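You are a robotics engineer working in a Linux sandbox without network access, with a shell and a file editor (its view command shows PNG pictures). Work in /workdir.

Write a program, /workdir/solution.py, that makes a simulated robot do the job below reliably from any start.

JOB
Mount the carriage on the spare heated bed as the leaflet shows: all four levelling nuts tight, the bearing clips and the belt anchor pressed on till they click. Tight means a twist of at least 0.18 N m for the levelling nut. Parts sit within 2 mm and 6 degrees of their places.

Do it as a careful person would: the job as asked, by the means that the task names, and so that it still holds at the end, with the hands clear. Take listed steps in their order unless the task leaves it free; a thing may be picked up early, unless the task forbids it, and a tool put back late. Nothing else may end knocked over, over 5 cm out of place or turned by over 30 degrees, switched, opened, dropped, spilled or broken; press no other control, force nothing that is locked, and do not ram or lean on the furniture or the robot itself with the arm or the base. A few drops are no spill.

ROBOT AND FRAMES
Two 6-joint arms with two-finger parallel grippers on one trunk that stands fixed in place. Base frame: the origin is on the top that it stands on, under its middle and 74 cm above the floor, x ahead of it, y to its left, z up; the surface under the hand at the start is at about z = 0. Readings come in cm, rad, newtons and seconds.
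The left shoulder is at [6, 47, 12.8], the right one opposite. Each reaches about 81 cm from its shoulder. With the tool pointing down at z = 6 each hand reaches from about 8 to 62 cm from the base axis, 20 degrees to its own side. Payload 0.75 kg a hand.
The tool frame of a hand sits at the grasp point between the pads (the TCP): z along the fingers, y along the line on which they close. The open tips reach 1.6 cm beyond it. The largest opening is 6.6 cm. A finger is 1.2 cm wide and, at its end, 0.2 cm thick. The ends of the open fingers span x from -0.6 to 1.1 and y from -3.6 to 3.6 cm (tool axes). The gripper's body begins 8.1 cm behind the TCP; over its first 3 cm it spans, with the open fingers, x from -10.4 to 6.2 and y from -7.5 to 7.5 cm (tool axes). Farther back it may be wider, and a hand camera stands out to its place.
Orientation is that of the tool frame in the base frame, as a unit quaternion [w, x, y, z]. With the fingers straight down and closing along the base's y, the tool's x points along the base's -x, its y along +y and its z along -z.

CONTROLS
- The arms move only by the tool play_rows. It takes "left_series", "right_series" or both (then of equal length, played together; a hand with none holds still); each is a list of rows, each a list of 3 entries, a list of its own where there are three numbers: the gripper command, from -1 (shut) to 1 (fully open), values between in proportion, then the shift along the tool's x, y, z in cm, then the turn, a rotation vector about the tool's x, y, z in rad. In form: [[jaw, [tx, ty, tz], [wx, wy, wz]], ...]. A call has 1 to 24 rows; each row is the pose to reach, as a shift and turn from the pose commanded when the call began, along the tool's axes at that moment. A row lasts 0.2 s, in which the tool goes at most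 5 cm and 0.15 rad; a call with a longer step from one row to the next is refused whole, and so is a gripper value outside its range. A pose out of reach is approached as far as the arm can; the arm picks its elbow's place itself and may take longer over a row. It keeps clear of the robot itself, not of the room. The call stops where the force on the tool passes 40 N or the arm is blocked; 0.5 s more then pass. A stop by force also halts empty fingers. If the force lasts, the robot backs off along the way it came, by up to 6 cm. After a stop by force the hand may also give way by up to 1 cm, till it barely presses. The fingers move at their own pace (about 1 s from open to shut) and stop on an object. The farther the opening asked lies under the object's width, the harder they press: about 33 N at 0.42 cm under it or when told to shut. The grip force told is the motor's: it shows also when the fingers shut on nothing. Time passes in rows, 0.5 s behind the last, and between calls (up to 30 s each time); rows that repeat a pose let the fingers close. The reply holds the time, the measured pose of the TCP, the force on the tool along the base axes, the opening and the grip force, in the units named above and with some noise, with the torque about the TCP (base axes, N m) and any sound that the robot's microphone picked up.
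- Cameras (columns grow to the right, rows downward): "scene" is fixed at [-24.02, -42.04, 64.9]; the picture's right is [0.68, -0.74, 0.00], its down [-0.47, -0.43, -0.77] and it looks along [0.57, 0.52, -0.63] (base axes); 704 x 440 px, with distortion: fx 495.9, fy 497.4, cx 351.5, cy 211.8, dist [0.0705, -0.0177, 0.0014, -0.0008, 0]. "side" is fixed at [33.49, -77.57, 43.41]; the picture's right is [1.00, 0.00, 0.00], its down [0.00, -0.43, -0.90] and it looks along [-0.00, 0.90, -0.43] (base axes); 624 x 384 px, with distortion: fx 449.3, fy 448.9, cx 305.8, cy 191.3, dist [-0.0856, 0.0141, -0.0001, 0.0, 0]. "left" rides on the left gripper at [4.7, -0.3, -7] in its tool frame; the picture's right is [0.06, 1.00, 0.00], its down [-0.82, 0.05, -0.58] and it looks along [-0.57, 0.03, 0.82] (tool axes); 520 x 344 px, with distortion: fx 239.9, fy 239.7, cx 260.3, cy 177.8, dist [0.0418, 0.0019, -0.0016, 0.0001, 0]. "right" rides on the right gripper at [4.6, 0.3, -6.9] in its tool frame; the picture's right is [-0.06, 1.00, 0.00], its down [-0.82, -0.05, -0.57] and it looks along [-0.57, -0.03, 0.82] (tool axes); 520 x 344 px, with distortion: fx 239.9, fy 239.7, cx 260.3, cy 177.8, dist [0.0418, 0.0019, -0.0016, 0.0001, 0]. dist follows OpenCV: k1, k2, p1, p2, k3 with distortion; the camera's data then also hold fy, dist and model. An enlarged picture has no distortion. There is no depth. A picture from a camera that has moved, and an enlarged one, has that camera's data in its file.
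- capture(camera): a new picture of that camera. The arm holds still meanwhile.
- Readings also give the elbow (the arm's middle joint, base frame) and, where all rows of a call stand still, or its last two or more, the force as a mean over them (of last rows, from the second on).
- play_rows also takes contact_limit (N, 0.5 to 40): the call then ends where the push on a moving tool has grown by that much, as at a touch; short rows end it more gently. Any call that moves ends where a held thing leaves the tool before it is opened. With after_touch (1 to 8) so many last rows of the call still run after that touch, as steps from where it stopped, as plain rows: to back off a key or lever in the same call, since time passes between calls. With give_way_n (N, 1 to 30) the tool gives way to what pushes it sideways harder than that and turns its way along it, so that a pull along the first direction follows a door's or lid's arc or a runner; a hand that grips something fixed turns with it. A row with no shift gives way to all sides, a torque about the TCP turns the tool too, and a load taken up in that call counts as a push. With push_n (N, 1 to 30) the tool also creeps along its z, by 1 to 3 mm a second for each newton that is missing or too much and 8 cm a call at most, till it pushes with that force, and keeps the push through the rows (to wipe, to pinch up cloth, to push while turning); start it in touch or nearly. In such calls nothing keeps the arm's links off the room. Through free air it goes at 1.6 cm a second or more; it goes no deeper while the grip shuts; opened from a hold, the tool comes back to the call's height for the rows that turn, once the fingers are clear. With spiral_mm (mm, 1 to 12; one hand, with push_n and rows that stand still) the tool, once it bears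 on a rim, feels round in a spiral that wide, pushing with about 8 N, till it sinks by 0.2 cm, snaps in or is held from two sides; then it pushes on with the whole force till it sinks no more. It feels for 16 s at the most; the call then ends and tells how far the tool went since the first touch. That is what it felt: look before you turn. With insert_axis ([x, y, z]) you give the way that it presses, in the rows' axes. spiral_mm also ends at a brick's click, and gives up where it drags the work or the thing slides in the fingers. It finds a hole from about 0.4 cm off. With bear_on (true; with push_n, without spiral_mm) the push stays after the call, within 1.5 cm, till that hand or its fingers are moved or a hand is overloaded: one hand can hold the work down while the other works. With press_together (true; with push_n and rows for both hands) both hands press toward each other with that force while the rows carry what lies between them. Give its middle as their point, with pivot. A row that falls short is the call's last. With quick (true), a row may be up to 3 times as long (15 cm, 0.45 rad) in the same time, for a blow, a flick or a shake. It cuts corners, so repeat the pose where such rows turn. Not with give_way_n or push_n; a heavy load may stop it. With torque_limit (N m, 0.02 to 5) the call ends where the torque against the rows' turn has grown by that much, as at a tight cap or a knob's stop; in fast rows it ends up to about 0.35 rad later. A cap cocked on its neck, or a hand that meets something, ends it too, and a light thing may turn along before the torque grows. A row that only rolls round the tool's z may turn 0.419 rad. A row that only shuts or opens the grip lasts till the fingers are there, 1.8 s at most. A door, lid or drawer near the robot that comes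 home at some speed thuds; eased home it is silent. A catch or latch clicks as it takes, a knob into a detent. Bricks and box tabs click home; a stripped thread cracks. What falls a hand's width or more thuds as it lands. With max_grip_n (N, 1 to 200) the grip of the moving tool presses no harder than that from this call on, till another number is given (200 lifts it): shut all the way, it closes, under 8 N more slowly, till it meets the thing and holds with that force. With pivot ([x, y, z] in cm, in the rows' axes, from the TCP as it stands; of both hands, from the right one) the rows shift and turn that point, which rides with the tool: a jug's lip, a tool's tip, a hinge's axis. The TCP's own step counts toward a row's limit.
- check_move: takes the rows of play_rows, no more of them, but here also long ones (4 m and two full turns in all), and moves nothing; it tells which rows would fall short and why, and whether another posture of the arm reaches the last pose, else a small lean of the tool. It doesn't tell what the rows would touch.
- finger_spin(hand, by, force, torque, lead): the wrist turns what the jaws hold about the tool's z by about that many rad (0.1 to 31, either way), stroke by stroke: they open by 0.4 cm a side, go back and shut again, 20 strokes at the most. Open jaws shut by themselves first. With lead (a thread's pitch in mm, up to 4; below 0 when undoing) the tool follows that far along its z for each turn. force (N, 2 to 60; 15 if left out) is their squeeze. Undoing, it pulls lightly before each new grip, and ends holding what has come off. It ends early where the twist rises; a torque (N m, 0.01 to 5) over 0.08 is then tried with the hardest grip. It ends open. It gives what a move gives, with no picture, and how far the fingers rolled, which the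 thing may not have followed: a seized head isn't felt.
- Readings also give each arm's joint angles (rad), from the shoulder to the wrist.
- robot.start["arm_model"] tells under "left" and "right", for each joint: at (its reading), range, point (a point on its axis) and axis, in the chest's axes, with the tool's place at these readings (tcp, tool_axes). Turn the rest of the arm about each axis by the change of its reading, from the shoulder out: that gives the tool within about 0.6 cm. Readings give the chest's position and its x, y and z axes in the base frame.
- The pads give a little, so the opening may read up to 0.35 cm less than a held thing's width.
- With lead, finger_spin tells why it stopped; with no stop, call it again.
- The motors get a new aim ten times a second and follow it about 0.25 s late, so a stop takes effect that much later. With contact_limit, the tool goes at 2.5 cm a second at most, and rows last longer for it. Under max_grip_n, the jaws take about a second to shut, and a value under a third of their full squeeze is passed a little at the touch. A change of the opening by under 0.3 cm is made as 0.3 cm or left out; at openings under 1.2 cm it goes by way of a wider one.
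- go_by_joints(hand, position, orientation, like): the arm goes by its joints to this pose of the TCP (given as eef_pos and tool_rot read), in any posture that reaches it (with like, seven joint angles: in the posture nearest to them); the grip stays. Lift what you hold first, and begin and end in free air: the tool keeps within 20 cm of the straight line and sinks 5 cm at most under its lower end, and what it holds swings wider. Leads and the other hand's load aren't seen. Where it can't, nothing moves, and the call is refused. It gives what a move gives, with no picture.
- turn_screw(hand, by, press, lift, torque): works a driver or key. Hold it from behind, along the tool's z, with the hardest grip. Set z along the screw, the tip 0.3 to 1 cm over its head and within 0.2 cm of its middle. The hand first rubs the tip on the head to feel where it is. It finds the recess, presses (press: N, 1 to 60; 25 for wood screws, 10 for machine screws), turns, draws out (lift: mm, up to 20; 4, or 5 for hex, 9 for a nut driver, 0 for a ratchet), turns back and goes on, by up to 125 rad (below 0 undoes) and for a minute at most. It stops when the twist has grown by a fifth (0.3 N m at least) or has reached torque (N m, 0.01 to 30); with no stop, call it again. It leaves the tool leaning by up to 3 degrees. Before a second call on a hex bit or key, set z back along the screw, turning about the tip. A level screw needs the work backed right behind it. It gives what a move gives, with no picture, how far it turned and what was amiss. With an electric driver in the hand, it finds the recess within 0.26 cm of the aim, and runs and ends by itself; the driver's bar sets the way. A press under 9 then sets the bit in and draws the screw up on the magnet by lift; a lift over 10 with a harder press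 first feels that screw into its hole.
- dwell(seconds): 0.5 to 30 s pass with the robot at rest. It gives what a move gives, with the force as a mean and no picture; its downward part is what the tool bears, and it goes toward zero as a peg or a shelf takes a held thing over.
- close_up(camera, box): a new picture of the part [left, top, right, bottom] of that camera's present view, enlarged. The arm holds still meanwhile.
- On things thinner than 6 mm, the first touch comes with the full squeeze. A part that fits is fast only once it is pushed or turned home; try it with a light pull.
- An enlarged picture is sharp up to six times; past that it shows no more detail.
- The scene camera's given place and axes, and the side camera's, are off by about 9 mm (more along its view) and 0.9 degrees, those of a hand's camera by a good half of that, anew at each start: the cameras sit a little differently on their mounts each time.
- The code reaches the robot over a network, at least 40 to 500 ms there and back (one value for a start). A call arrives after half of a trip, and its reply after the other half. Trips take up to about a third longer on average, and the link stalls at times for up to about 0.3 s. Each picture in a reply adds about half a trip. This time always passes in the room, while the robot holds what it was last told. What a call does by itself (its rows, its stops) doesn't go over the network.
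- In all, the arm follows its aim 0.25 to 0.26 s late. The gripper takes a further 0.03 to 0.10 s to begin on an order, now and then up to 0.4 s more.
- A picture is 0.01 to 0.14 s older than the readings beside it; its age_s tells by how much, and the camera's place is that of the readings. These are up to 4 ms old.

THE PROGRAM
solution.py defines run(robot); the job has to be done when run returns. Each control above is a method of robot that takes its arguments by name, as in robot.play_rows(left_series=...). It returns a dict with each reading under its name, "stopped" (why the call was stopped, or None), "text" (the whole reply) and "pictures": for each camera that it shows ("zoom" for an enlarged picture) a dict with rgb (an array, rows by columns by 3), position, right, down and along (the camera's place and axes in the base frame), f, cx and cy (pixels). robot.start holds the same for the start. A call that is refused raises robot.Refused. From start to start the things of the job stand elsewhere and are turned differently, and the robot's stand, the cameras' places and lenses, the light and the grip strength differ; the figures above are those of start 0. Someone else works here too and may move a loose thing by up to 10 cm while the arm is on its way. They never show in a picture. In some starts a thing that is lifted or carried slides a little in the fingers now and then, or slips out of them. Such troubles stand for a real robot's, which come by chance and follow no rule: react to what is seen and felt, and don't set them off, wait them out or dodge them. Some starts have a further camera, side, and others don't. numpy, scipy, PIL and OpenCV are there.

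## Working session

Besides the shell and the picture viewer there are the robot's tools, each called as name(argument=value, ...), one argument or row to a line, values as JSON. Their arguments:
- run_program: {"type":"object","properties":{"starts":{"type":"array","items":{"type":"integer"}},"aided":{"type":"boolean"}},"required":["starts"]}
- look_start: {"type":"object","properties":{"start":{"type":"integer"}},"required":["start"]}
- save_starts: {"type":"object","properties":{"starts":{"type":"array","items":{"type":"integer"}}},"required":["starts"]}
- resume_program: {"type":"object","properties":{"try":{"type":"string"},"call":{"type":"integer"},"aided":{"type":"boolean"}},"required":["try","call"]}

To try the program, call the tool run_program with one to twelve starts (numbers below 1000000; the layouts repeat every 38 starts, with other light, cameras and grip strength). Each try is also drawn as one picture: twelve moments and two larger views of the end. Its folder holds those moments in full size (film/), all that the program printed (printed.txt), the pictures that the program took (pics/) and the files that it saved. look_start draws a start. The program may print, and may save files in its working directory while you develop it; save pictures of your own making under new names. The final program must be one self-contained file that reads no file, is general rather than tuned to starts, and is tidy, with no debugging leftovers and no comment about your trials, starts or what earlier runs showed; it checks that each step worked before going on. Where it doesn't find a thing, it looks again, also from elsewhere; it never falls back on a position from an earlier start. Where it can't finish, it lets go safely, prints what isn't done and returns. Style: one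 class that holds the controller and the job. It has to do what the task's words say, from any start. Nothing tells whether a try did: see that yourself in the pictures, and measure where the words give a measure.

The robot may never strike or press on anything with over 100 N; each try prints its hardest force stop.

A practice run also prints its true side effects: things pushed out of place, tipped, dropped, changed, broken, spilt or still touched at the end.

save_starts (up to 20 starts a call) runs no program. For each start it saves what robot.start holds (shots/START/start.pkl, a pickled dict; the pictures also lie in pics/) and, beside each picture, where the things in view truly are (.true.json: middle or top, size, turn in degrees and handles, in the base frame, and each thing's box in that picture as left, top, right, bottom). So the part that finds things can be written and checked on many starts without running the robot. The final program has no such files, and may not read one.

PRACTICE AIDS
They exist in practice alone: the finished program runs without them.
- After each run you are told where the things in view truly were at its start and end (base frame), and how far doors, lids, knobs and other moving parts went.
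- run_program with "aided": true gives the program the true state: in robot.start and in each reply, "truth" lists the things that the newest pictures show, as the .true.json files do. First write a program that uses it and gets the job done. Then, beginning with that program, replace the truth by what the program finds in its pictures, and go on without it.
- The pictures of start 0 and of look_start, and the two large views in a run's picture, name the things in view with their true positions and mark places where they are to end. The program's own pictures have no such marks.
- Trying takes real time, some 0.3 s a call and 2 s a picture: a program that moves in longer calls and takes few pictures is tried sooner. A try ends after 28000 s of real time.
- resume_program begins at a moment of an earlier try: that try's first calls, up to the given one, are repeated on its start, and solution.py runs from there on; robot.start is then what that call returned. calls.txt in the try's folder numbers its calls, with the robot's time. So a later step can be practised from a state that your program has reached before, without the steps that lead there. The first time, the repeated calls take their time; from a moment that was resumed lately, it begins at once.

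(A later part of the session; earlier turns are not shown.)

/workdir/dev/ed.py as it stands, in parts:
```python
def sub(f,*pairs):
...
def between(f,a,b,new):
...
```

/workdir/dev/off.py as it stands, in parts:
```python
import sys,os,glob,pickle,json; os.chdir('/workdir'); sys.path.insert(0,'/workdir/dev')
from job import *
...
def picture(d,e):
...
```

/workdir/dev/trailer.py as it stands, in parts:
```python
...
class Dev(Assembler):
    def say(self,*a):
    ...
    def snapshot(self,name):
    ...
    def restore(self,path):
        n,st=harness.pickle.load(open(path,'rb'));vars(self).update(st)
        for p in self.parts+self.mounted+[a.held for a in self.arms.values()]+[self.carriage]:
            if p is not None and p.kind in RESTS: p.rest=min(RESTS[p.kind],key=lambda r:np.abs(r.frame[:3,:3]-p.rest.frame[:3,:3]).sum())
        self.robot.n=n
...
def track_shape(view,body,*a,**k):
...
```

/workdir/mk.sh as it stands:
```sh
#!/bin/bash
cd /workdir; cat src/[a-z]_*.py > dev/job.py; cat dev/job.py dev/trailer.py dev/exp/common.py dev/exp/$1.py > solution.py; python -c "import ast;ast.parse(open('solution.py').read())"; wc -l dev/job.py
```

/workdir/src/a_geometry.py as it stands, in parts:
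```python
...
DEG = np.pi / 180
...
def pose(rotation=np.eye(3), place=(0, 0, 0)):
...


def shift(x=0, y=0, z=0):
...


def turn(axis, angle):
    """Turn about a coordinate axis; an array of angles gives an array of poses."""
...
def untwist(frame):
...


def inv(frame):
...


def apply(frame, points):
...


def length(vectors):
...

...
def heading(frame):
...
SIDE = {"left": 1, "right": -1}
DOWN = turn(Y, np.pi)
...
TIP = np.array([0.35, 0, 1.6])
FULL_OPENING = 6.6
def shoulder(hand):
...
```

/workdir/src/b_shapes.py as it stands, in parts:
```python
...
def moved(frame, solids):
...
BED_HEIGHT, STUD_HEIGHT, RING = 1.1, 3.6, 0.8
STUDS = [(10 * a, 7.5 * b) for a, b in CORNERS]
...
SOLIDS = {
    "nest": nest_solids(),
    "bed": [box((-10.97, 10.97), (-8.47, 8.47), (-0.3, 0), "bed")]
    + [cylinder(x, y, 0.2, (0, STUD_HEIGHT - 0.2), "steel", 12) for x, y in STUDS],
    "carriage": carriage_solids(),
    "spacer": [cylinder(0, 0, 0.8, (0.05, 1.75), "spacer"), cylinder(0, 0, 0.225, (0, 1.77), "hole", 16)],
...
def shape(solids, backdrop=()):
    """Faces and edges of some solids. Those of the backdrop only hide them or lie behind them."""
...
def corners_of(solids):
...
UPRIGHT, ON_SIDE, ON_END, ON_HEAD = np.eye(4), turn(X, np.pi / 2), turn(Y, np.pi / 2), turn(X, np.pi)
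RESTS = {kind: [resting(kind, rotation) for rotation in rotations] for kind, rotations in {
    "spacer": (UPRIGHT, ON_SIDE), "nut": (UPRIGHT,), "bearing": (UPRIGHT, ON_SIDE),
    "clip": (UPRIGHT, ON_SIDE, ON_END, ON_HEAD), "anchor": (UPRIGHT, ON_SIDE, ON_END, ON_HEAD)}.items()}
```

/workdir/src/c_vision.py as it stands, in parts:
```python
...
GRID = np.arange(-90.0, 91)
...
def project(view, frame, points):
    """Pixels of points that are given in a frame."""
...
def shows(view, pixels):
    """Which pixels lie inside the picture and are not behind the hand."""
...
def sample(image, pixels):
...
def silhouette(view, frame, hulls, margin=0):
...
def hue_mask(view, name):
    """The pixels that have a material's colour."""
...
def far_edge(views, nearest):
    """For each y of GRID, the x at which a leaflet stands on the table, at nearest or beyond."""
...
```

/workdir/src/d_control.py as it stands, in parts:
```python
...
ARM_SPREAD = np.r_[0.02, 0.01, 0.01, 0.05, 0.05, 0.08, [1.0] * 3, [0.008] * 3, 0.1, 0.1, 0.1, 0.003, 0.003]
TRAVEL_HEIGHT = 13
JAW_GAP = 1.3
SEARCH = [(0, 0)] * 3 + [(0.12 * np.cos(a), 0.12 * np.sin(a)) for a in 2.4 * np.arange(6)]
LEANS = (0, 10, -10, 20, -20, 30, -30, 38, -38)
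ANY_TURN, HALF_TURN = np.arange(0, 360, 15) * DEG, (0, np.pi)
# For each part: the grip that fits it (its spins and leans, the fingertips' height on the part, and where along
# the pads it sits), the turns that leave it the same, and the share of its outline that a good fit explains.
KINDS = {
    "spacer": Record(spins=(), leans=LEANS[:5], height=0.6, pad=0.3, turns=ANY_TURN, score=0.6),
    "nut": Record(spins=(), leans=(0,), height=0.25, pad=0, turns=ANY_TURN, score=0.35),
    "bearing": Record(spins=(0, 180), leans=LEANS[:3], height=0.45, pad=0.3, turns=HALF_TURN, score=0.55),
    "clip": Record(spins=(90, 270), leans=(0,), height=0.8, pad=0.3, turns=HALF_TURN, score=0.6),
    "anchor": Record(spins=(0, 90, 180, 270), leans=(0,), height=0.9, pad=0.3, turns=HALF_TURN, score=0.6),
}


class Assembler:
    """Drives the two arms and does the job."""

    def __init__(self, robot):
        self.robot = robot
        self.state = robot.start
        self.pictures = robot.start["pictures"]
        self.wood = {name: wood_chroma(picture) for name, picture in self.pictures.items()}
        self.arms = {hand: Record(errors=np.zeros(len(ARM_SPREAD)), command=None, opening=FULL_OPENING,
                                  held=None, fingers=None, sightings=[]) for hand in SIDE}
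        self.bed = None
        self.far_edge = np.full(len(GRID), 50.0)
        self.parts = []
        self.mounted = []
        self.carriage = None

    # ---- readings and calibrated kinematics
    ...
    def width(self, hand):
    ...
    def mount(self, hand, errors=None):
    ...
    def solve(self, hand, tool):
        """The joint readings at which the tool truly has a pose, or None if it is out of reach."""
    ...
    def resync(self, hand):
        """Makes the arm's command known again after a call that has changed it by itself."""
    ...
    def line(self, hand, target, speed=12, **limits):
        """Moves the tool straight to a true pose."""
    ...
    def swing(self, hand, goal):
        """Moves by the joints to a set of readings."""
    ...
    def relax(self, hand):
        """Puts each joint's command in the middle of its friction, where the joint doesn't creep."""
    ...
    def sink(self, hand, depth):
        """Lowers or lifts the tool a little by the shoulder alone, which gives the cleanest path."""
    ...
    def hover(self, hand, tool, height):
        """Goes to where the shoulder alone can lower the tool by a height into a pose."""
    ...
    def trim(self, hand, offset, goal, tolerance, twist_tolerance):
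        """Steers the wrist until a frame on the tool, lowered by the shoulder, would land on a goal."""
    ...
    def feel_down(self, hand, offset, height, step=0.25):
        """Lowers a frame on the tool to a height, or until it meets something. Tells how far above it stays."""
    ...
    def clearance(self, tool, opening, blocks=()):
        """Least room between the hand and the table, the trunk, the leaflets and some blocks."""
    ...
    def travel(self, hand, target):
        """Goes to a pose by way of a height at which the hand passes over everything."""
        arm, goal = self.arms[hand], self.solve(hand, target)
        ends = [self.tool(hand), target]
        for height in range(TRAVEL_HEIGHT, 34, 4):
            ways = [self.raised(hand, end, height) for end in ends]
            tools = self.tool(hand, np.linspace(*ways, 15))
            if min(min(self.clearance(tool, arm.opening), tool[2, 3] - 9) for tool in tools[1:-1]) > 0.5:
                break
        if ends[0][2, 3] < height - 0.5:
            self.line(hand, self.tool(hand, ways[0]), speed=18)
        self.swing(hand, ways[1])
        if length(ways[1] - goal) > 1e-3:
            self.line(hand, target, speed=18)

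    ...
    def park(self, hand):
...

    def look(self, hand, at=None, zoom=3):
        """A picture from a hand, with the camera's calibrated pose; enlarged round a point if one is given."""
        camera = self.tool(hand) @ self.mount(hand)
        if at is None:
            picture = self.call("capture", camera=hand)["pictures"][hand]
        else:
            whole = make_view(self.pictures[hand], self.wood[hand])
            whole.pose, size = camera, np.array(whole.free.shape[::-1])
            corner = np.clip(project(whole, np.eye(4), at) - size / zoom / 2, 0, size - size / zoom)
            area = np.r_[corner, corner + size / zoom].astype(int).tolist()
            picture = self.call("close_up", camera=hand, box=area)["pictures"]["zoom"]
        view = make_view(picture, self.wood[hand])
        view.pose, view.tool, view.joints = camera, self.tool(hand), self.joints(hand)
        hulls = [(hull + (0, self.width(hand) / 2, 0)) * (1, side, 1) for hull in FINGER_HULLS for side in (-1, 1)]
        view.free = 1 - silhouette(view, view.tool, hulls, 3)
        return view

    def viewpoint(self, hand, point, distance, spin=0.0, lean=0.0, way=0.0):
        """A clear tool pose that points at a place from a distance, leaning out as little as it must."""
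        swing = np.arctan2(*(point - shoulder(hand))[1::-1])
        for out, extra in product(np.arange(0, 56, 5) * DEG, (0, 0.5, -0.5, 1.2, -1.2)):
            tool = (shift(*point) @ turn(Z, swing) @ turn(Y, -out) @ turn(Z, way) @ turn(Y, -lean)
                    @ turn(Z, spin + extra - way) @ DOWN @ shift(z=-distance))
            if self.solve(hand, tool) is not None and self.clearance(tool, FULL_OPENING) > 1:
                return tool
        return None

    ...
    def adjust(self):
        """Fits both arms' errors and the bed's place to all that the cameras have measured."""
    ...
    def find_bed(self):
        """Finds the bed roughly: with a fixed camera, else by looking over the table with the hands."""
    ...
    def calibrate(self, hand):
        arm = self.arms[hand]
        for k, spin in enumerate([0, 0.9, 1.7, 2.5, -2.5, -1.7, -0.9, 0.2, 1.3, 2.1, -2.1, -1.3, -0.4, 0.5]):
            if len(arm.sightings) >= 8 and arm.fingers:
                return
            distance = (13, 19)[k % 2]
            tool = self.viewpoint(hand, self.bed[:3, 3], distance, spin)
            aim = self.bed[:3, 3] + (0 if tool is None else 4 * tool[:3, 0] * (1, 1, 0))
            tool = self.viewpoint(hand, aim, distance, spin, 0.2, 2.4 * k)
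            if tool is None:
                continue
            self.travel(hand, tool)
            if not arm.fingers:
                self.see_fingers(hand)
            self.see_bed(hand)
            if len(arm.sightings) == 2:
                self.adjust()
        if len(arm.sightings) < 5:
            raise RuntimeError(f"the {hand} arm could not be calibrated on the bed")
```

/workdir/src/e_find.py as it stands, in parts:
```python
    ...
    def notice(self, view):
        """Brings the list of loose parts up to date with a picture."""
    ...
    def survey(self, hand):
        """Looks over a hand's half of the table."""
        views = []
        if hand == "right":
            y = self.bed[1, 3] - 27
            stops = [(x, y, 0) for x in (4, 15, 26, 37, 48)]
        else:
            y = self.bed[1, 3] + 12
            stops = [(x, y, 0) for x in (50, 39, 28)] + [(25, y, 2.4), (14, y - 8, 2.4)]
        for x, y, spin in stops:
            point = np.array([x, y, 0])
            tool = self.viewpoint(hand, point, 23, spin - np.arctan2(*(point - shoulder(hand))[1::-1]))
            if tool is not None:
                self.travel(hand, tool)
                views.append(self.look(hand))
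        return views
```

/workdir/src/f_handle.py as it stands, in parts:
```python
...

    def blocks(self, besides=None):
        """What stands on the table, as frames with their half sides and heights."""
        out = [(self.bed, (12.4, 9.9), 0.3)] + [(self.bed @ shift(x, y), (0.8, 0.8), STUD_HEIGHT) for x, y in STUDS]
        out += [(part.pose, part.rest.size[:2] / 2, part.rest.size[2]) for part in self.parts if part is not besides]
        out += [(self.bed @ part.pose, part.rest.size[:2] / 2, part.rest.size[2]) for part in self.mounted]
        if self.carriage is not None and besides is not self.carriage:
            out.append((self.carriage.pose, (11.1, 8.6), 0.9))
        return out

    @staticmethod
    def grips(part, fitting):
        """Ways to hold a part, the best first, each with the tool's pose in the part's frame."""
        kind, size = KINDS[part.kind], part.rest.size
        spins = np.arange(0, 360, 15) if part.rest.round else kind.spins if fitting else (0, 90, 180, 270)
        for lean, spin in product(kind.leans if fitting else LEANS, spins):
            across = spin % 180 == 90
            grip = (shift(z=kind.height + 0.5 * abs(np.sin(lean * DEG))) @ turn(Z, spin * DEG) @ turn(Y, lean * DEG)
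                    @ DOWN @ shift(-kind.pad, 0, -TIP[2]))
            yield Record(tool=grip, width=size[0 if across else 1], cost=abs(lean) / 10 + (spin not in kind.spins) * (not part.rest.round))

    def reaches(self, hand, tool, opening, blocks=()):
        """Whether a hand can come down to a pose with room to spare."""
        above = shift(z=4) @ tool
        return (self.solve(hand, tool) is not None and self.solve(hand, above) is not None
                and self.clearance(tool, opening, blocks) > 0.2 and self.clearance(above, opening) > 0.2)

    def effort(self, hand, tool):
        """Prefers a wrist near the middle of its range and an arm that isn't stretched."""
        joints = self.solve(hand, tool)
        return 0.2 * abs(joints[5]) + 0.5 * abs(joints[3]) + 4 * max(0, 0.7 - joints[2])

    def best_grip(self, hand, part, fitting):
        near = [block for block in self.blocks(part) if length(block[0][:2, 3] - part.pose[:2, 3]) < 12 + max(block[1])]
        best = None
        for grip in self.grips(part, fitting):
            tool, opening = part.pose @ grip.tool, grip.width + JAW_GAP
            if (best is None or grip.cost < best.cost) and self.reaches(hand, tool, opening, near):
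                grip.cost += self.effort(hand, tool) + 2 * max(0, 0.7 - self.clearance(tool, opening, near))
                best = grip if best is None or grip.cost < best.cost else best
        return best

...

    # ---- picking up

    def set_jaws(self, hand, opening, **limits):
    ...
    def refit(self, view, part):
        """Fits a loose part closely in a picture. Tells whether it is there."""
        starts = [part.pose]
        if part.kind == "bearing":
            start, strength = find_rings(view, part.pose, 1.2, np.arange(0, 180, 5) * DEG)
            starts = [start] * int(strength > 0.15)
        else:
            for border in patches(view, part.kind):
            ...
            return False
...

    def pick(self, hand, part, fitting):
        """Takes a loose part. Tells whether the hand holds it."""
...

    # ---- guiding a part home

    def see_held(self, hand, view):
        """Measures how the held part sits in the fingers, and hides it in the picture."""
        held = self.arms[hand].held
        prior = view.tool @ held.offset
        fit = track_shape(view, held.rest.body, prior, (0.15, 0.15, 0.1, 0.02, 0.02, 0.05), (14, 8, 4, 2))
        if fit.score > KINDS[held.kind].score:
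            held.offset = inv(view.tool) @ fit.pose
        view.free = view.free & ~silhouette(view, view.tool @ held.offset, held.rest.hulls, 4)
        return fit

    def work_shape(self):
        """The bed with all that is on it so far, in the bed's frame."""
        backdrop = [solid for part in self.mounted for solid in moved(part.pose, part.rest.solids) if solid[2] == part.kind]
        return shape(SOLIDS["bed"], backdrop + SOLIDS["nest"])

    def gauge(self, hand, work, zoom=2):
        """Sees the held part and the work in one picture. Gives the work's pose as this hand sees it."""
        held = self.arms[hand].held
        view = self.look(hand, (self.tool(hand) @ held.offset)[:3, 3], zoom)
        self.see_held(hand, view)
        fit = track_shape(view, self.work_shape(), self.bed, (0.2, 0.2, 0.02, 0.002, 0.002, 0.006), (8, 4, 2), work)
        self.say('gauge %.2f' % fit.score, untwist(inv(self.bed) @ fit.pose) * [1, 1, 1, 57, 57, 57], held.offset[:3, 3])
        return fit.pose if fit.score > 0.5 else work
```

View /workdir/v/a.png

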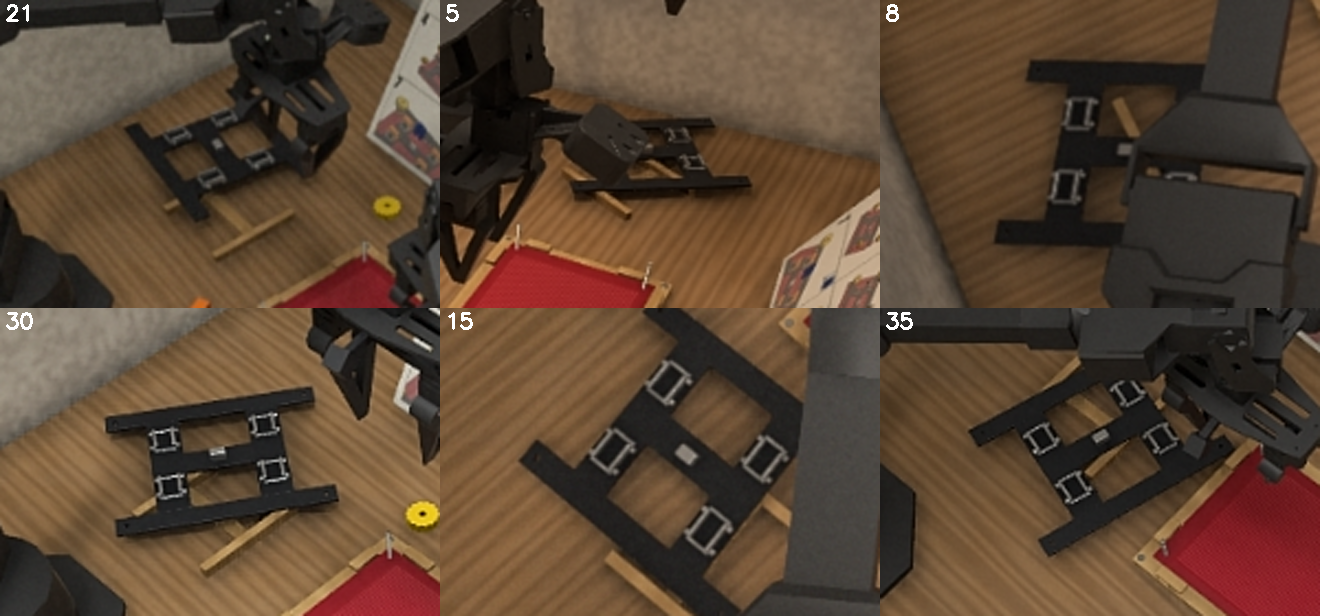

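```bash
cd /workdir; cat > /tmp/p2.py <<'E'
import sys; sys.path.insert(0,'/workdir/dev')
from ed import *
open('/workdir/src/b_shapes.py','a').write('''# The carriage is held by its post, so that is the size which a grip has to reckon with.
CARRIAGE = Record(frame=UPRIGHT, size=np.array([1.6, 1, 0.9]), round=False, body=shape(SOLIDS["carriage"]),
                  solids=SOLIDS["carriage"], hulls=[corners_of([solid]) for solid in SOLIDS["carriage"]])
''')
open('/workdir/src/c_vision.py','a').write('''

def rough_carriage(view):
    """The level pose in which the carriage's plate best covers the dark pixels of a picture."""
    axis, near = np.arange(-10, 80, 0.5), np.arange(-15, 15.1, 0.5)
    pixels = project(view, np.eye(4), np.stack(np.broadcast_arrays(axis[:, None], axis, 1.6), -1))
    red = cv2.GaussianBlur(view.image[..., 0], (0, 0), 1)
    dark = red < 0.4 * np.percentile(red[view.free > 0], 75)
    votes = (shows(view, pixels) * sample(2 * dark.astype(np.float32) - 1, pixels)).astype(np.float32)
    best = -np.inf, None
    for angle in np.arange(0, 180, 3) * DEG:
        x, y, _ = np.abs(apply(turn(Z, -angle), np.stack(np.broadcast_arrays(near[:, None], near, 0), -1))).transpose(2, 0, 1)
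        plate = (x < 11.1) & (y < 8.6) & ((y > 6.4) | (x < 6.9) & ((x > 3.5) | (y < 1.4)))
        beside = (x < 12.6) & (y < 10.1) & ~plate
        scores = cv2.filter2D(votes, -1, plate / plate.sum() - beside / beside.sum(), borderType=cv2.BORDER_CONSTANT)
        if scores.max() > best[0]:
            i, j = np.unravel_index(scores.argmax(), scores.shape)
            best = scores.max(), shift(axis[i], axis[j], 1.6) @ turn(Z, angle)
    return best[1]


def bare_table(views):
    """The cells of GRID that the pictures show to be bare wood."""
    cells = np.stack(np.broadcast_arrays(GRID[:, None], GRID, 0), -1)
    votes = np.zeros(cells.shape[:2])
    for view in views:
        pixels = project(view, np.eye(4), cells)
        votes += shows(view, pixels) * sample(hue_mask(view, "wood") - np.float32(0.4), pixels)
    return votes > 0
''')
between('d_control.py','# For each part:','class Assembler','''# For each part: the grip that fits it (its spins and leans, the fingertips' height on the part, and where along
# the pads it sits), the turns that leave it the same, the share of its outline that a good fit explains, and the
# height over its seat at which it begins to go in.
KINDS = {
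    "spacer": Record(spins=(), leans=LEANS[:5], height=0.6, pad=0.3, turns=ANY_TURN, score=0.6, entry=STUD_HEIGHT),
    "carriage": Record(spins=(0, 180), leans=(0,), height=0.12, pad=0.35, turns=HALF_TURN, score=0.6, entry=1.8),
    "nut": Record(spins=(), leans=(0,), height=0.25, pad=0, turns=ANY_TURN, score=0.35, entry=1.4),
    "bearing": Record(spins=(0, 180), leans=LEANS[:3], height=0.45, pad=0.3, turns=HALF_TURN, score=0.55, entry=0.8),
    "clip": Record(spins=(90, 270), leans=(0,), height=0.8, pad=0.3, turns=HALF_TURN, score=0.6, entry=0.8),
    "anchor": Record(spins=(0, 90, 180, 270), leans=(0,), height=0.9, pad=0.3, turns=HALF_TURN, score=0.6, entry=0.9),
}
PLATE_HEIGHT = 2.2


''')
sub('d_control.py','''        self.carriage = None
''','''        self.bare = None
''','TRAVEL_HEIGHT = 13','TRAVEL_HEIGHT = 10','tool[2, 3] - 9) for','tool[2, 3] - 8.5) for',
'''        arm, goal = self.arms[hand], self.solve(hand, target)
        ends''','''        arm, goal = self.arms[hand], self.solve(hand, target)
        for other in SIDE.keys() - {hand}:
            if self.tool(other)[1, 3] * SIDE[other] < 42 and target[1, 3] * SIDE[hand] < 46:
                self.park(other)
        ends''')
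open('/workdir/src/e_find.py','a').write('''
    def find_carriage(self):
        """Looks over the left of the table until the carriage is seen."""
        self.parts = [part for part in self.parts if part.kind != "carriage"]
        for x, y in ((27, 42), (20, 44), (36, 42), (26, 32), (40, 30)):
            point = np.array([x, y, 0])
            self.travel("left", self.viewpoint("left", point, 26, -np.arctan2(*(point - shoulder("left"))[1::-1])))
            view = self.look("left")
            part = Record(kind="carriage", rest=CARRIAGE, pose=rough_carriage(view))
            if self.refit(view, part):
                self.parts.append(part)
                return part
        raise RuntimeError("the carriage was not found")

    def look_for(self, hand, part):
        """Looks round the place of a part that is no longer there."""
        self.parts = [other for other in self.parts if other is not part]
        if part.kind == "carriage":
            self.find_carriage()
            return
        tool = self.viewpoint(hand, part.pose[:3, 3] + 5 * self.tool(hand)[:3, 0] * (1, 1, 0), 22, heading(self.tool(hand) @ DOWN) - self.bearing(hand, part.pose[:3, 3]))
        if tool is not None:
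            self.travel(hand, tool)
            self.notice(self.look(hand))
''')
sub('e_find.py','spin - np.arctan2(*(point - shoulder(hand))[1::-1])','spin','26, -np.arctan2(*(point - shoulder("left"))[1::-1])','26, 0',' - self.bearing(hand, part.pose[:3, 3])','')
sub('d_control.py','''                    @ turn(Z, spin + extra - way)''','''                    @ turn(Z, spin - swing + extra - way)''',
'''            distance = (13, 19)[k % 2]
''','''            distance, spin = (13, 19)[k % 2], spin + np.arctan2(*(self.bed[:3, 3] - shoulder(hand))[1::-1])
''')
between('f_handle.py','    def blocks(','    def reaches(','''    def blocks(self, besides=None):
        """What stands on the table, as frames with their half sides and heights."""
        out = [(self.bed, (12.4, 9.9), 0.3)] + [(self.bed @ shift(x, y), (0.8, 0.8), STUD_HEIGHT) for x, y in STUDS]
        for frame, parts in ((np.eye(4), self.parts), (self.bed, self.mounted)):
            out += [(frame @ part.pose, (11.1, 8.6) if part.rest is CARRIAGE else part.rest.size[:2] / 2, part.rest.size[2])
                    for part in parts if part is not besides]
        return out

    @staticmethod
    def grips(name, rest, fitting):
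        """Ways to hold a part, the best first, each with the tool's pose in the part's frame."""
        kind, grips = KINDS[name], []
        spins = np.arange(0, 360, 15) if rest.round else kind.spins if fitting else (0, 90, 180, 270)
        for lean, spin in product(kind.leans if fitting else LEANS, spins):
            tool = (shift(z=kind.height + 0.5 * abs(np.sin(lean * DEG))) @ turn(Z, spin * DEG) @ turn(Y, lean * DEG)
                    @ DOWN @ shift(-kind.pad, 0, -TIP[2]))
            grips.append(Record(tool=tool, width=rest.size[0 if spin % 180 == 90 else 1], style=(lean, 0 if rest.round else spin),
                                cost=abs(lean) / 10 + (spin not in kind.spins) * (not rest.round)))
        return grips

    def seat_grips(self, hand, kind, seat):
        """The fitting grips with which a hand can bring a part to a seat."""
        grips, costs = self.grips(kind, CARRIAGE if kind == "carriage" else RESTS[kind][0], True), {}
        for grip in grips:
            if grip.style not in costs:
                place = self.best_turn(hand, kind, inv(grip.tool), self.bed @ seat)
                costs[grip.style] = np.inf if place is None else self.effort(hand, place @ grip.tool)
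            grip.cost += costs[grip.style]
        return [grip for grip in grips if np.isfinite(grip.cost)]

''')
between('f_handle.py','    def best_grip(','    # ---- picking up','''    def best_grip(self, hand, part, grips):
        """Of some grips, the one that is easiest where the part lies, or None."""
        near = [block for block in self.blocks(part) if length(block[0][:2, 3] - part.pose[:2, 3]) < 12 + max(block[1])]
        best = None
        for grip in grips:
            tool, opening = part.pose @ grip.tool, grip.width + JAW_GAP
            if (best is None or grip.cost < best.cost) and self.reaches(hand, tool, opening, near):
                cost = grip.cost + self.effort(hand, tool) + 2 * max(0, 0.7 - self.clearance(tool, opening, near))
                if best is None or cost < best.cost:
                    best = Record(tool=grip.tool, width=grip.width, cost=cost)
        return best

    def best_turn(self, hand, kind, offset, place):
        """Of the equal ways to set a held part at a place, the one that is easiest for the hand, or None."""
        ways = [place @ turn(Z, angle) for angle in KINDS[kind].turns]
        ways = [way for way in ways if self.reaches(hand, way @ shift(z=max(0, KINDS[kind].entry - 2)) @ inv(offset), 4)]
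        return min(ways, key=lambda way: self.effort(hand, way @ inv(offset)), default=None)

''')
sub('f_handle.py','''        starts = [part.pose]
''','''        if part.kind == "carriage":
            fit = track_shape(view, part.rest.body, part.pose, (1, 1, 0.4, 0.08, 0.08, 0.1), (14, 10, 6, 4, 3, 2))
            found = fit.score > KINDS[part.kind].score and fit.count > 100
            part.pose = fit.pose if found else part.pose
            return found
        starts = [part.pose]
''')
between('f_handle.py','    def pick(','    # ---- guiding','''    def pick(self, hand, part, grips):
        """Takes a loose part with one of some grips. Tells whether the hand holds it."""
        def find_again():
            return self.refit(self.look(hand, part.pose[:3, 3], 1 if part.rest is CARRIAGE else 2.5), part)

        arm, grip = self.arms[hand], self.best_grip(hand, part, grips)
        arm.opening = min(FULL_OPENING, grip.width + JAW_GAP)
        self.travel(hand, shift(z=4) @ part.pose @ grip.tool)
        if not find_again():
            self.look_for(hand, part)
            return False
        grip = self.best_grip(hand, part, grips)
        if grip is None:
            return False
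        tool, before = part.pose @ grip.tool, part.pose
        arm.opening = min(FULL_OPENING, grip.width + JAW_GAP)
        if length(untwist(inv(self.tool(hand)) @ tool)[3:]) > 0.5:
            self.swing(hand, self.solve(hand, shift(z=4) @ tool))
        self.line(hand, shift(z=part.rest.size[2] - KINDS[part.kind].height + 0.7) @ tool)
        if not find_again():
            self.look_for(hand, part)
            return False
        change = shift(*part.pose[:3, 3] - before[:3, 3])
        tool = change @ tool if part.rest.round else part.pose @ grip.tool
        self.hover(hand, tool, 0.8)
        self.trim(hand, shift(*TIP), tool @ shift(*TIP), 0.12, 0.03)
        self.feel_down(hand, shift(*TIP), apply(tool, TIP)[2] + 0.05)
        offset = inv(self.tool(hand)) @ part.pose
        self.set_jaws(hand, 0)
        self.parts = [other for other in self.parts if other is not part]
        arm.held = Record(kind=part.kind, rest=part.rest, width=self.width(hand), offset=shift(y=-offset[1, 3]) @ offset)
        self.say('picked', part.kind, part.pose[:3, 3], offset[:3, 3], self.width(hand))
        self.line(hand, shift(z=3) @ self.tool(hand), speed=6)
        return True

    def let_go(self, hand):
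        arm = self.arms[hand]
        self.set_jaws(hand, self.width(hand) + 1)
        arm.held = None
        self.line(hand, shift(z=4) @ self.tool(hand), speed=8)

    def free_spots(self):
        """Places on the bare table with room round them, those between the two arms first."""
        bare = cv2.erode(self.bare.astype(np.uint8), np.ones((5, 5)))
        spots = np.array([(x, y, 0) for x in range(12, 50, 2) for y in range(-24, 40, 2) if bare[x + 90, y + 90]])
        for frame, half, _ in self.blocks():
            spots = spots[length(np.maximum(np.abs(apply(inv(frame), spots)[:, :2]) - half, 0)) > 4]
        return spots[np.argsort(length(spots - (18, 0, 0)))]

    def best_spot(self, hand, kind, offset, takers):
        """Where a hand can put down a part so that one of the takers' grips gets it from there, or None."""
        options = []
        for spot, angle in product(self.free_spots()[:60], np.arange(0, 360, 30) * DEG):
            part = Record(pose=shift(*spot) @ turn(Z, angle))
            if self.reaches(hand, part.pose @ inv(offset), 4.5, self.blocks()):
                grips = [self.best_grip(taker, part, grips) for taker, grips in takers.items()]
                options += [(grip.cost + self.effort(hand, part.pose @ inv(offset)), part.pose) for grip in grips if grip]
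            if len(options) > 15:
                break
        return min(options, key=lambda option: option[0])[1] if options else None

    def put_down(self, hand, place):
        held = self.arms[hand].held
        self.travel(hand, shift(z=3) @ place @ inv(held.offset))
        self.hover(hand, place @ inv(held.offset), 0.7)
        self.feel_down(hand, held.offset, -0.2)
        place = self.tool(hand) @ held.offset
        self.parts.append(Record(kind=held.kind, rest=held.rest, range=0, pose=shift(*place[:2, 3]) @ turn(Z, heading(place))))
        self.let_go(hand)

    def fetch(self, kind, seat):
        """Gets a part into a hand that can bring it to a seat, by way of the table if need be. Gives that hand."""
        def easiest(grips_of):
            options = [(self.best_grip(hand, part, grips_of(hand, part)), hand, part)
                       for hand, part in product(SIDE, self.parts) if part.kind == kind]
            options = [(grip.cost + (hand == "left"), hand, part) for grip, hand, part in options if grip]
            return min(options, key=lambda option: option[0])[1:] if options else (None, None)

        takers = {hand: self.seat_grips(hand, kind, seat) for hand in SIDE}
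        for _ in range(8):
            hand, part = easiest(lambda hand, part: takers[hand])
            if hand:
                if self.pick(hand, part, takers[hand]):
                    return hand
                continue
            hand, part = easiest(lambda hand, part: self.grips(kind, part.rest, False))
            if hand is None:
                self.survey_table()
            elif self.pick(hand, part, self.grips(kind, part.rest, False)):
                place = self.best_spot(hand, kind, self.arms[hand].held.offset, takers)
                self.put_down(hand, part.pose if place is None else place)
        raise RuntimeError(f"no {kind} could be picked up")

''')
between('f_handle.py','    def see_held(',None,'''    def see_held(self, hand, view):
        """Measures how the held part sits in the fingers, and hides it in the picture."""
        held = self.arms[hand].held
        fit = track_shape(view, held.rest.body, view.tool @ held.offset, (0.15, 0.15, 0.1, 0.03, 0.03, 0.05), (14, 8, 4, 2))
        if fit.score > KINDS[held.kind].score:
            held.offset = inv(view.tool) @ fit.pose
        view.free = view.free & ~silhouette(view, view.tool @ held.offset, held.rest.hulls, 4)
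        return fit

    def work_shape(self, kind):
        """What guides a kind of part to its seat, before all else that is mounted so far, in the bed's frame."""
        guides, backdrop = list(SOLIDS["bed"]), list(SOLIDS["nest"])
        if kind in ("bearing", "clip", "anchor"):
            guides, backdrop = [], guides + backdrop
        for part in self.mounted:
            solids = [solid for solid in moved(part.pose, part.rest.solids) if solid[2] not in ("hole", "wood")]
            guiding = part.kind == "spacer" if kind == "carriage" else part.kind == "carriage"
            (guides if guiding else backdrop).extend(solids)
        return shape(guides, backdrop)

    def gauge(self, hand, work):
        """Sees the held part and the work in one picture. Gives the work's pose as this hand sees it."""
        held = self.arms[hand].held
        view = self.look(hand, (self.tool(hand) @ held.offset)[:3, 3], 1 if held.rest is CARRIAGE else 2)
        seen = self.see_held(hand, view)
        spread = (0.2, 0.2, 0.02, 0.002, 0.002, 0.006) if held.kind == "spacer" else (0.3, 0.3, 0.2, 0.01, 0.01, 0.01)
        fit = track_shape(view, self.work_shape(held.kind), self.bed, spread, (10, 6, 3, 2), work)
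        self.say('gauge %.2f %.2f' % (seen.score, fit.score), untwist(inv(self.bed) @ fit.pose) * [1, 1, 1, 57, 57, 57], held.offset[:3, 3], held.offset[2, :2] * 57)
        return fit.pose if fit.score > 0.5 else work
''')
sub('d_control.py','''        if at is None:
''','''        if zoom == 1:
''','at=None, zoom=3','at=None, zoom=1')
open('/workdir/src/e_find.py','a').write('''
    def survey_table(self):
        """Makes the list of loose parts anew."""
        views = [view for hand in SIDE for view in self.survey(hand)]
        self.take_stock(views)

    def take_stock(self, views):
        self.far_edge, self.bare = far_edge(views, self.bed[0, 3] + 13), bare_table(views)
        self.parts = [part for part in self.parts if part.kind == "carriage"]
        for view in views:
            self.notice(view)
''')
open('/workdir/src/g_place.py','w').write('''
    def engage(self, hand, seat):
        """Brings the held part into the mouth of its seat. Gives the seat's pose, or None if it doesn't go in."""
        held, bias = self.arms[hand].held, np.zeros(3)
        entry = KINDS[held.kind].entry
        place = self.best_turn(hand, held.kind, held.offset, self.bed @ seat)
        seat = inv(self.bed) @ place
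        if held.rest is CARRIAGE:
            self.carry_level(hand, place @ shift(z=entry + 2))
        else:
            self.travel(hand, place @ shift(z=entry + 2) @ inv(held.offset))
        work = self.gauge(hand, self.bed)
        self.hover(hand, work @ seat @ shift(z=entry) @ inv(held.offset), 0.8)
        for search in SEARCH:
            work = self.gauge(hand, work)
            goal = shift(*bias + (*search, 0)) @ work @ seat @ shift(z=entry)
            self.trim(hand, held.offset, goal, 0.05, 0.1 if held.rest.round else 0.005)
            stop = self.feel_down(hand, held.offset, goal[2, 3] - 0.45) - 0.45
            self.say('stop %.2f' % stop, untwist(inv(goal) @ self.tool(hand) @ held.offset) * [1, 1, 1, 57, 57, 57])
            if stop < -0.33:
                return work @ seat
            # A false height means a false distance along the camera's ray, and so tells the error sideways.
            ray = goal[:3, 3] - (self.tool(hand) @ self.mount(hand))[:3, 3]
            bias += ray / ray[2] * np.clip(stop, -0.2, 0.3)
            self.sink(hand, -0.7)
            self.relax(hand)
        return None

    def carry_level(self, hand, goal):
        """Takes the carriage to a pose over the bed, turning it only where its corners have room."""
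        offset = self.arms[hand].held.offset
        start = self.tool(hand) @ offset
        if self.tool("right")[1, 3] > -42:
            self.park("right")
        for x, y in (start[:2, 3], (goal[0, 3], start[1, 3]), goal[:2, 3]):
            self.line(hand, shift(x, y, goal[2, 3] + 1.5) @ turn(Z, heading(start)) @ inv(offset))
        self.swing(hand, self.solve(hand, shift(z=1.5) @ goal @ inv(offset)))
        self.line(hand, goal @ inv(offset), speed=6)

    def mount_part(self, kind, seat):
        hand = self.fetch(kind, seat)
        held = self.arms[hand].held
        place = self.engage(hand, seat)
        if place is None:
            raise RuntimeError(f"a {kind} would not go in")
        if kind == "carriage":
            self.gauge(hand, place @ inv(seat) if (inv(self.bed @ seat) @ place)[0, 0] > 0 else place @ turn(Z, np.pi) @ inv(seat))
        self.line(hand, place @ shift(z=0.5) @ inv(held.offset), speed=4)
        self.say('lowered', untwist(inv(place) @ self.tool(hand) @ held.offset) * [1, 1, 1, 57, 57, 57], self.state[hand + '_wrist_force'])
        if kind == "carriage":
            self.feel_down(hand, held.offset, place[2, 3] - 0.1)
        self.let_go(hand)
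        self.mounted.append(Record(kind=kind, rest=held.rest, pose=seat))
''')
sub('/workdir/dev/trailer.py',"self.parts+self.mounted+[a.held for a in self.arms.values()]+[self.carriage]:","self.parts+self.mounted+[a.held for a in self.arms.values()]:\n            if p is not None and p.kind=='carriage': p.rest=CARRIAGE")
E
python /tmp/p2.py; cat > dev/exp/common.py <<'E'
def setup(j):
    for h in SIDE: j.resync(h)
    for h in SIDE: j.park(h)
    j.find_bed();V=[]
    for h in SIDE:
        j.calibrate(h);j.adjust();V+=j.survey(h)
        if h=='left': c=j.find_carriage()
    j.take_stock(V)
    j.say(j.bed[:3,3],j.far_edge[20:160:5]);j.say([(p.kind,*p.pose[:2,3].round(1).tolist()) for p in j.parts])
    j.snapshot('cal')
E
cat > dev/exp/e3.py <<'E'
def experiment(j):
    setup(j)
    for x,y in STUDS: j.mount_part('spacer',shift(x,y));j.say('== spacer done')
    j.snapshot('spacers')
    j.mount_part('carriage',shift(z=PLATE_HEIGHT));j.look('left');j.snapshot('carriage')
E
./mk.sh e3; cd dev; cat > t5.py <<'E'
from off import *
import time
for n,s in ((9,0),(8,14)):
  for v in views(n,s):
    if v.hand=='left' and v.tool[1,3]>12:
        p=rough_carriage(v);f=track_shape(v,CARRIAGE.body,p,(1,1,.4,.08,.08,.1),(14,10,6,4,3,2));print(v.n,v.tool[:3,3],p[:3,3],round(heading(p)/DEG),f.pose[:3,3],round(f.score,2),f.count)
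E
python t5.py
```

```text
1385 dev/job.py
7 [29.9  14.29 13.94] [67.  -6.   1.6] 165 [67.09 -5.77  1.74] 0.29 18
8 [29.9  14.29 13.94] [68.  -4.   1.6] 0 [68.04 -4.35  1.67] 0.31 18
21 [36.95 13.42 19.38] [-1.5  2.5  1.6] 15 [-1.84  2.76  1.74] 0.35 34
29 [50.01 19.72 22.98] [62.   3.   1.6] 63 [61.5   3.12  1.84] 0.25 21
31 [38.98 19.6  22.76] [35.  36.5  1.6] 177 [35.04 36.41  1.65] 0.91 102
33 [27.99 19.69 22.87] [35.  36.   1.6] 0 [35.07 36.38  1.6 ] 0.88 109
37 [24.92 19.64 22.91] [35.  36.   1.6] 177 [35.08 36.47  1.52] 0.91 112
7 [28.03 16.25 13.84] [74.   4.   1.6] 63 [74.15  4.16  1.62] 0.65 15
8 [28.03 16.25 13.84] [50.  11.5  1.6] 105 [49.62 11.15  1.79] 0.36 30
21 [37.26 13.16 19.6 ] [-7.   1.5  1.6] 144 [-7.32  1.64  1.68] 0.28 17
29 [49.93 19.61 22.93] [64.  39.5  1.6] 117 [64.22 38.72  1.53] 0.17 15
31 [39.11 19.44 22.92] [32.  41.5  1.6] 123 [31.55 42.1   1.61] 0.84 36
33 [27.82 19.55 22.96] [31.5 41.5  1.6] 126 [31.55 42.09  1.55] 0.9 104
37 [24.98 19.46 22.91] [31.5 41.5  1.6] 123 [31.59 42.15  1.44] 0.95 79
```

```bash
cd /workdir; sed -i 's/and fit.count > 100$/and fit.count > 70/' src/f_handle.py; ./mk.sh e3
```

```text
1385 dev/job.py
```

run_program(
  starts=[0,14],
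)

```text
start 0: the program ran to its end; ended at 412 s after 241 calls; force stops 0; side effects: none; picture: runs/021_start0/film.png
truly, at the start (base frame, cm): bed carriage middle [35.9, 36.7, 1.9], turned 180.0 degrees; silicone spacer middle [19.2, -1.1, 0.9], turned 89.0 degrees; linear bearing middle [22.8, -21.1, 0.7], turned 86.0 degrees; silicone spacer middle [45.9, -17.6, 0.9], turned 175.0 degrees; linear bearing middle [41.6, -12.2, 0.7], turned 26.0 degrees; silicone spacer middle [8.8, -14.0, 0.9], turned -115.0 degrees; linear bearing middle [48.3, 18.5, 0.7], turned -29.0 degrees; silicone spacer middle [23.2, -14.0, 0.9], turned -141.0 degrees; linear bearing middle [55.9, -11.7, 0.7], turned 67.0 degrees; levelling nut middle [48.4, 0.2, 0.5], turned -101.0 degrees; levelling nut middle [21.1, -31.1, 0.5], turned 8.0 degrees; levelling nut middle [54.4, -17.6, 0.5], turned 127.0 degrees; levelling nut middle [46.4, -23.8, 0.5], turned -53.0 degrees; bearing clip middle [17.3, 3.2, 1.0], turned -65.0 degrees; bearing clip middle [22.3, -7.3, 1.0], turned -76.0 degrees; bearing clip middle [19.1, -16.5, 1.0], turned -76.0 degrees
truly, at the end (base frame, cm): bed carriage middle [34.7, 8.1, 3.6], turned 90.0 degrees; silicone spacer middle [42.2, 18.1, 2.0], turned 112.0 degrees; linear bearing middle [22.8, -21.1, 0.7], turned 86.0 degrees; silicone spacer middle [27.3, -2.0, 2.0], turned -172.0 degrees; linear bearing middle [41.6, -12.2, 0.7], turned 26.0 degrees; silicone spacer middle [42.3, -1.9, 2.0], turned -142.0 degrees; linear bearing middle [48.3, 18.5, 0.7], turned -29.0 degrees; silicone spacer middle [27.2, 18.1, 2.0], turned -128.0 degrees; linear bearing middle [55.9, -11.7, 0.7], turned 67.0 degrees; levelling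 nut middle [48.4, 0.2, 0.5], turned -101.0 degrees; levelling nut middle [21.1, -31.1, 0.5], turned 8.0 degrees; levelling nut middle [54.4, -17.6, 0.5], turned 127.0 degrees; levelling nut middle [46.4, -23.8, 0.5], turned -53.0 degrees; bearing clip middle [17.3, 3.2, 1.0], turned -65.0 degrees; bearing clip middle [22.3, -7.3, 1.0], turned -76.0 degrees; bearing clip middle [19.1, -16.5, 1.0], turned -76.0 degrees
press None stops None

start 14: the program ran to its end; ended at 375 s after 235 calls; force stops 0; side effects: none; picture: runs/021_start14/film.png
truly, at the start (base frame, cm): bed carriage middle [32.1, 42.6, 1.7], turned -56.0 degrees; silicone spacer middle [17.2, -9.0, 0.9], turned 95.0 degrees; linear bearing middle [46.8, -8.7, 0.7], turned 173.0 degrees; silicone spacer middle [49.9, 2.7, 0.9], turned 10.0 degrees; linear bearing middle [38.7, -24.4, 1.0], turned -112.0 degrees; silicone spacer middle [11.3, -1.3, 0.9], turned -88.0 degrees; linear bearing middle [17.3, -13.5, 0.7], turned 39.0 degrees; silicone spacer middle [31.2, -19.3, 0.9], turned -125.0 degrees; linear bearing middle [42.7, -7.6, 0.7], turned 174.0 degrees; levelling nut middle [52.0, 15.6, 0.5], turned 85.0 degrees; levelling nut middle [51.4, 8.3, 0.5], turned 44.0 degrees; levelling nut middle [43.6, -19.8, 0.5], turned -105.0 degrees; levelling nut middle [28.4, -26.1, 0.5], turned 115.0 degrees; bearing clip middle [59.6, -26.5, 1.0], turned 20.0 degrees; bearing clip middle [17.7, -30.2, 1.0], turned 20.0 degrees; bearing clip middle [51.5, -10.6, 1.0], turned -68.0 degrees
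truly, at the end (base frame, cm): bed carriage middle [34.7, 8.1, 3.6], turned -90.0 degrees; silicone spacer middle [27.2, -1.9, 2.0], turned 83.0 degrees; linear bearing middle [46.8, -8.7, 0.7], turned 173.0 degrees; silicone spacer middle [27.3, 18.0, 2.0], turned 3.0 degrees; linear bearing middle [38.7, -24.4, 1.0], turned -112.0 degrees; silicone spacer middle [42.4, 18.0, 2.0], turned -112.0 degrees; linear bearing middle [17.3, -13.5, 0.7], turned 39.0 degrees; silicone spacer middle [42.2, -2.0, 2.0], turned -113.0 degrees; linear bearing middle [42.7, -7.6, 0.7], turned 174.0 degrees; levelling nut middle [52.0, 15.6, 0.5], turned 85.0 degrees; levelling nut middle [51.4, 8.3, 0.5], turned 44.0 degrees; levelling nut middle [43.6, -19.8, 0.5], turned -105.0 degrees; levelling nut middle [28.4, -26.1, 0.5], turned 115.0 degrees; bearing clip middle [59.6, -26.5, 1.0], turned 20.0 degrees; bearing clip middle [17.7, -30.2, 1.0], turned 20.0 degrees; bearing clip middle [51.5, -10.6, 1.0], turned -68.0 degrees
press None stops None
```

```bash
cd /workdir; for s in 0 14; do grep -v '  trim\|  feel' runs/021_start$s/dev.txt | cut -c1-170; done
```

```text
[73 160s] [34.34  8.12  1.1 ] [89.5 89.5 61.5 56.5 56.5 56.5 79.5 79.5 79.5 79.5 79.5 79.5 79.5 53.5 53.5 53.5 53.5 54.5 54.5 55.5 56.5 57.5 58.5 75.5 78.5 79.5 85.5 89.5
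[73 160s] [('carriage', 35.1, 36.4), ('bearing', 47.6, 18.1), ('nut', 47.8, 0.2), ('spacer', 45.4, -17.6), ('spacer', 22.7, -13.8), ('spacer', 8.4, -13.6), ('nut', 53.9, 
[85 180s] picked spacer [  8.22 -13.55   0.12] [0.29 0.01 2.29] 1.22
[91 191s] gauge 0.69 0.96 [-0.05 -0.02  0.   -0.01 -0.    0.06] [0.29 0.03 2.35] [ 0.4  -0.31]
[94 194s] gauge 0.70 1.00 [-0.06  0.03 -0.    0.01 -0.01 -0.03] [0.28 0.02 2.37] [ 0.38 -0.26]
[99 201s] stop -0.78 [ 0.   -0.05 -0.78 -0.72  0.03 -0.22]
[100 203s] lowered [-0.02  0.03  0.58 -0.26 -0.03  0.08] [9.2, 11.4, 0.4]
[102 206s] == spacer done
[115 224s] picked spacer [ 45.46 -17.5   -0.01] [0.33 0.01 2.2 ] 1.22
[120 232s] gauge 0.61 0.71 [ 0.07  0.06  0.    0.02 -0.01 -0.07] [0.37 0.06 2.28] [ 0.26 -0.64]
[123 236s] gauge 0.65 0.80 [ 0.08  0.08  0.    0.02  0.   -0.04] [0.34 0.04 2.32] [ 0.15 -0.67]
[128 242s] stop -0.53 [-0.04 -0.02 -0.53 -0.46  0.45 -0.12]
[129 244s] lowered [-0.05  0.02  0.53 -0.01  0.31 -0.07] [0.5, 2.2, 2.8]
[131 247s] == spacer done
[146 273s] picked spacer [18.8  -1.19  0.1 ] [0.09 0.01 2.02] 1.22
[151 282s] gauge 0.49 0.79 [-0.05  0.01  0.   -0.01 -0.01 -0.01] [0.09 0.   2.02] [-0.1   0.35]
[154 285s] gauge 0.49 0.82 [-0.05  0.04  0.   -0.01 -0.    0.  ] [0.09 0.   2.02] [-0.1   0.35]
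[159 291s] stop -0.40 [-0.01  0.01 -0.4   0.12  0.03 -0.19]
[160 293s] lowered [-0.    0.08  0.35  0.35  0.14 -0.13] [1.4, -0.7, 2.7]
[162 297s] == spacer done
[175 316s] picked spacer [ 22.87 -14.04   0.15] [ 0.53 -0.03  2.43] 1.26
[181 327s] gauge 0.45 0.81 [-0.09 -0.01  0.   -0.   -0.02  0.3 ] [0.53 0.   2.43] [  5.2  -18.81]
[184 330s] gauge 0.52 0.95 [-0.07 -0.03  0.   -0.    0.01  0.44] [0.53 0.   2.43] [  5.2  -18.81]
[189 337s] stop -0.08 [-0.06 -0.05 -0.08  0.17  0.11  0.03]
[192 340s] gauge 0.80 0.93 [-0.07 -0.02  0.    0.01  0.01  0.41] [0.6  0.03 2.34] [  5.02 -20.14]
[197 347s] stop -0.53 [-0.07  0.08 -0.53  2.04  0.13  0.09]
[198 349s] lowered [-0.02 -0.01  0.62 -0.01  0.01 -0.14] [0.5, -1.4, 3.1]
[200 352s] == spacer done
[213 370s] picked carriage [35.27 36.83  1.58] [0.29 0.05 1.68] 0.95
[221 387s] gauge 0.68 1.00 [ 0.    0.01  0.03  0.   -0.03  0.17] [0.29 0.02 1.7 ] [0.37 0.12]
[224 390s] gauge 0.68 1.00 [ 0.   -0.01  0.04 -0.01 -0.07  0.3 ] [0.29 0.02 1.71] [0.37 0.11]
[231 400s] stop -0.53 [ 0.07  0.06 -0.53  0.35 -0.28  0.14]
[232 400s] gauge 0.61 0.00 [ 0. -0.  0.  0.  0.  0.] [0.29 0.02 1.7 ] [0.39 0.05]
[233 401s] lowered [ 0.09  0.1   0.34  0.35 -0.17 -0.1 ] [1.6, -0.6, 0.4]
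[74 153s] [34.45  7.84  1.1 ] [89.5 74.5 65.5 56.5 56.5 56.5 79.5 79.5 79.5 79.5 79.5 58.5 58.5 57.5 57.5 57.5 56.5 56.5 56.5 56.5 67.5 79.5 79.5 79.5 79.5 82.5 89.5 89.5
[74 153s] [('carriage', 31.5, 42.2), ('spacer', 49.0, 2.2), ('nut', 51.3, 15.1), ('nut', 50.6, 7.7), ('bearing', 42.4, -7.6), ('spacer', 30.9, -19.4), ('spacer', 10.9, -1
[86 172s] picked spacer [ 30.84 -19.41   0.03] [0.23 0.11 2.14] 1.26
[92 182s] gauge 0.67 0.95 [ 0.04 -0.05  0.   -0.02  0.01  0.05] [0.18 0.01 2.21] [0.75 0.03]
[95 184s] gauge 0.72 0.68 [-0.02 -0.01  0.   -0.    0.    0.  ] [0.16 0.01 2.23] [ 1.14 -0.2 ]
[99 189s] stop -0.66 [-0.08 -0.08 -0.66 -0.31  0.95 -0.02]
[100 191s] lowered [ 0.03 -0.01  0.78 -0.18  0.12  0.12] [9.3, 10.5, 0.7]
[102 194s] == spacer done
[115 212s] picked spacer [16.8  -9.03  0.05] [ 0.32 -0.05  2.19] 1.22
[120 218s] gauge 0.58 0.59 [ 0.05  0.    0.   -0.    0.   -0.01] [0.32 0.   2.19] [-0.19 -0.14]
[123 221s] gauge 0.68 0.90 [-0.13  0.13  0.   -0.01  0.   -0.01] [0.19 0.01 2.21] [ 0.08 -0.59]
[127 226s] stop -0.06 [-0.05  0.13 -0.06 -0.62  0.54  0.2 ]
[130 228s] gauge 0.68 0.70 [ 0.06  0.    0.    0.    0.   -0.01] [0.19 0.02 2.21] [ 0.57 -0.59]
[134 233s] stop -0.42 [ 0.01 -0.03 -0.42 -0.89  0.37  0.03]
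[135 235s] lowered [-0.06 -0.01  0.49 -0.22  0.26  0.15] [2.1, 3.3, 2.0]
[137 238s] == spacer done
[153 265s] picked spacer [11.03 -1.56  0.09] [ 0.16 -0.14  2.06] 1.26
[158 273s] gauge 0.49 0.87 [-0.02 -0.03  0.   -0.   -0.   -0.02] [0.16 0.   2.06] [-0.11  0.31]
[161 276s] gauge 0.52 0.85 [-0.01 -0.    0.   -0.01 -0.01 -0.01] [0.16 0.   2.06] [-0.11  0.31]
[167 283s] stop -0.50 [-0.06  0.03 -0.5  -0.21  0.9   0.22]
[168 285s] lowered [ 0.02  0.01  0.52  0.13  0.24 -0.21] [1.2, -1.1, 3.4]
[170 288s] == spacer done
[180 302s] picked spacer [49.55  2.57 -0.08] [ 0.31 -0.02  2.31] 1.26
[186 313s] gauge 0.48 0.92 [-0.05 -0.01  0.    0.   -0.   -0.09] [0.31 0.   2.31] [ 7.16 -7.25]
[189 315s] gauge 0.49 0.85 [-0.07 -0.03 -0.    0.01  0.02 -0.2 ] [0.31 0.   2.31] [ 7.16 -7.25]
[194 322s] stop -0.44 [-0.03  0.01 -0.44  0.78  0.35  0.25]
[195 324s] lowered [ 0.01  0.04  0.46  0.18  0.17 -0.09] [0.2, -1.1, 2.9]
[197 327s] == spacer done
[211 344s] picked carriage [31.6  42.42  1.43] [0.33 0.02 1.71] 0.95
[219 358s] gauge 0.68 1.00 [-0.   -0.    0.02 -0.    0.07 -0.21] [0.28 0.01 1.69] [ 1.06 -0.08]
[222 361s] gauge 0.68 1.00 [-0.    0.    0.02  0.    0.04 -0.26] [0.28 0.01 1.69] [ 1.08 -0.09]
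[226 366s] stop -0.61 [-0.01  0.03 -0.61  1.15 -0.29  0.1 ]
[227 366s] gauge 0.64 0.00 [0. 0. 0. 0. 0. 0.] [0.29 0.01 1.69] [ 1.04 -0.1 ]
[228 368s] lowered [ 0.    0.04  0.45 -0.02 -0.41  0.14] [4.7, -6.3, -2.2]
```

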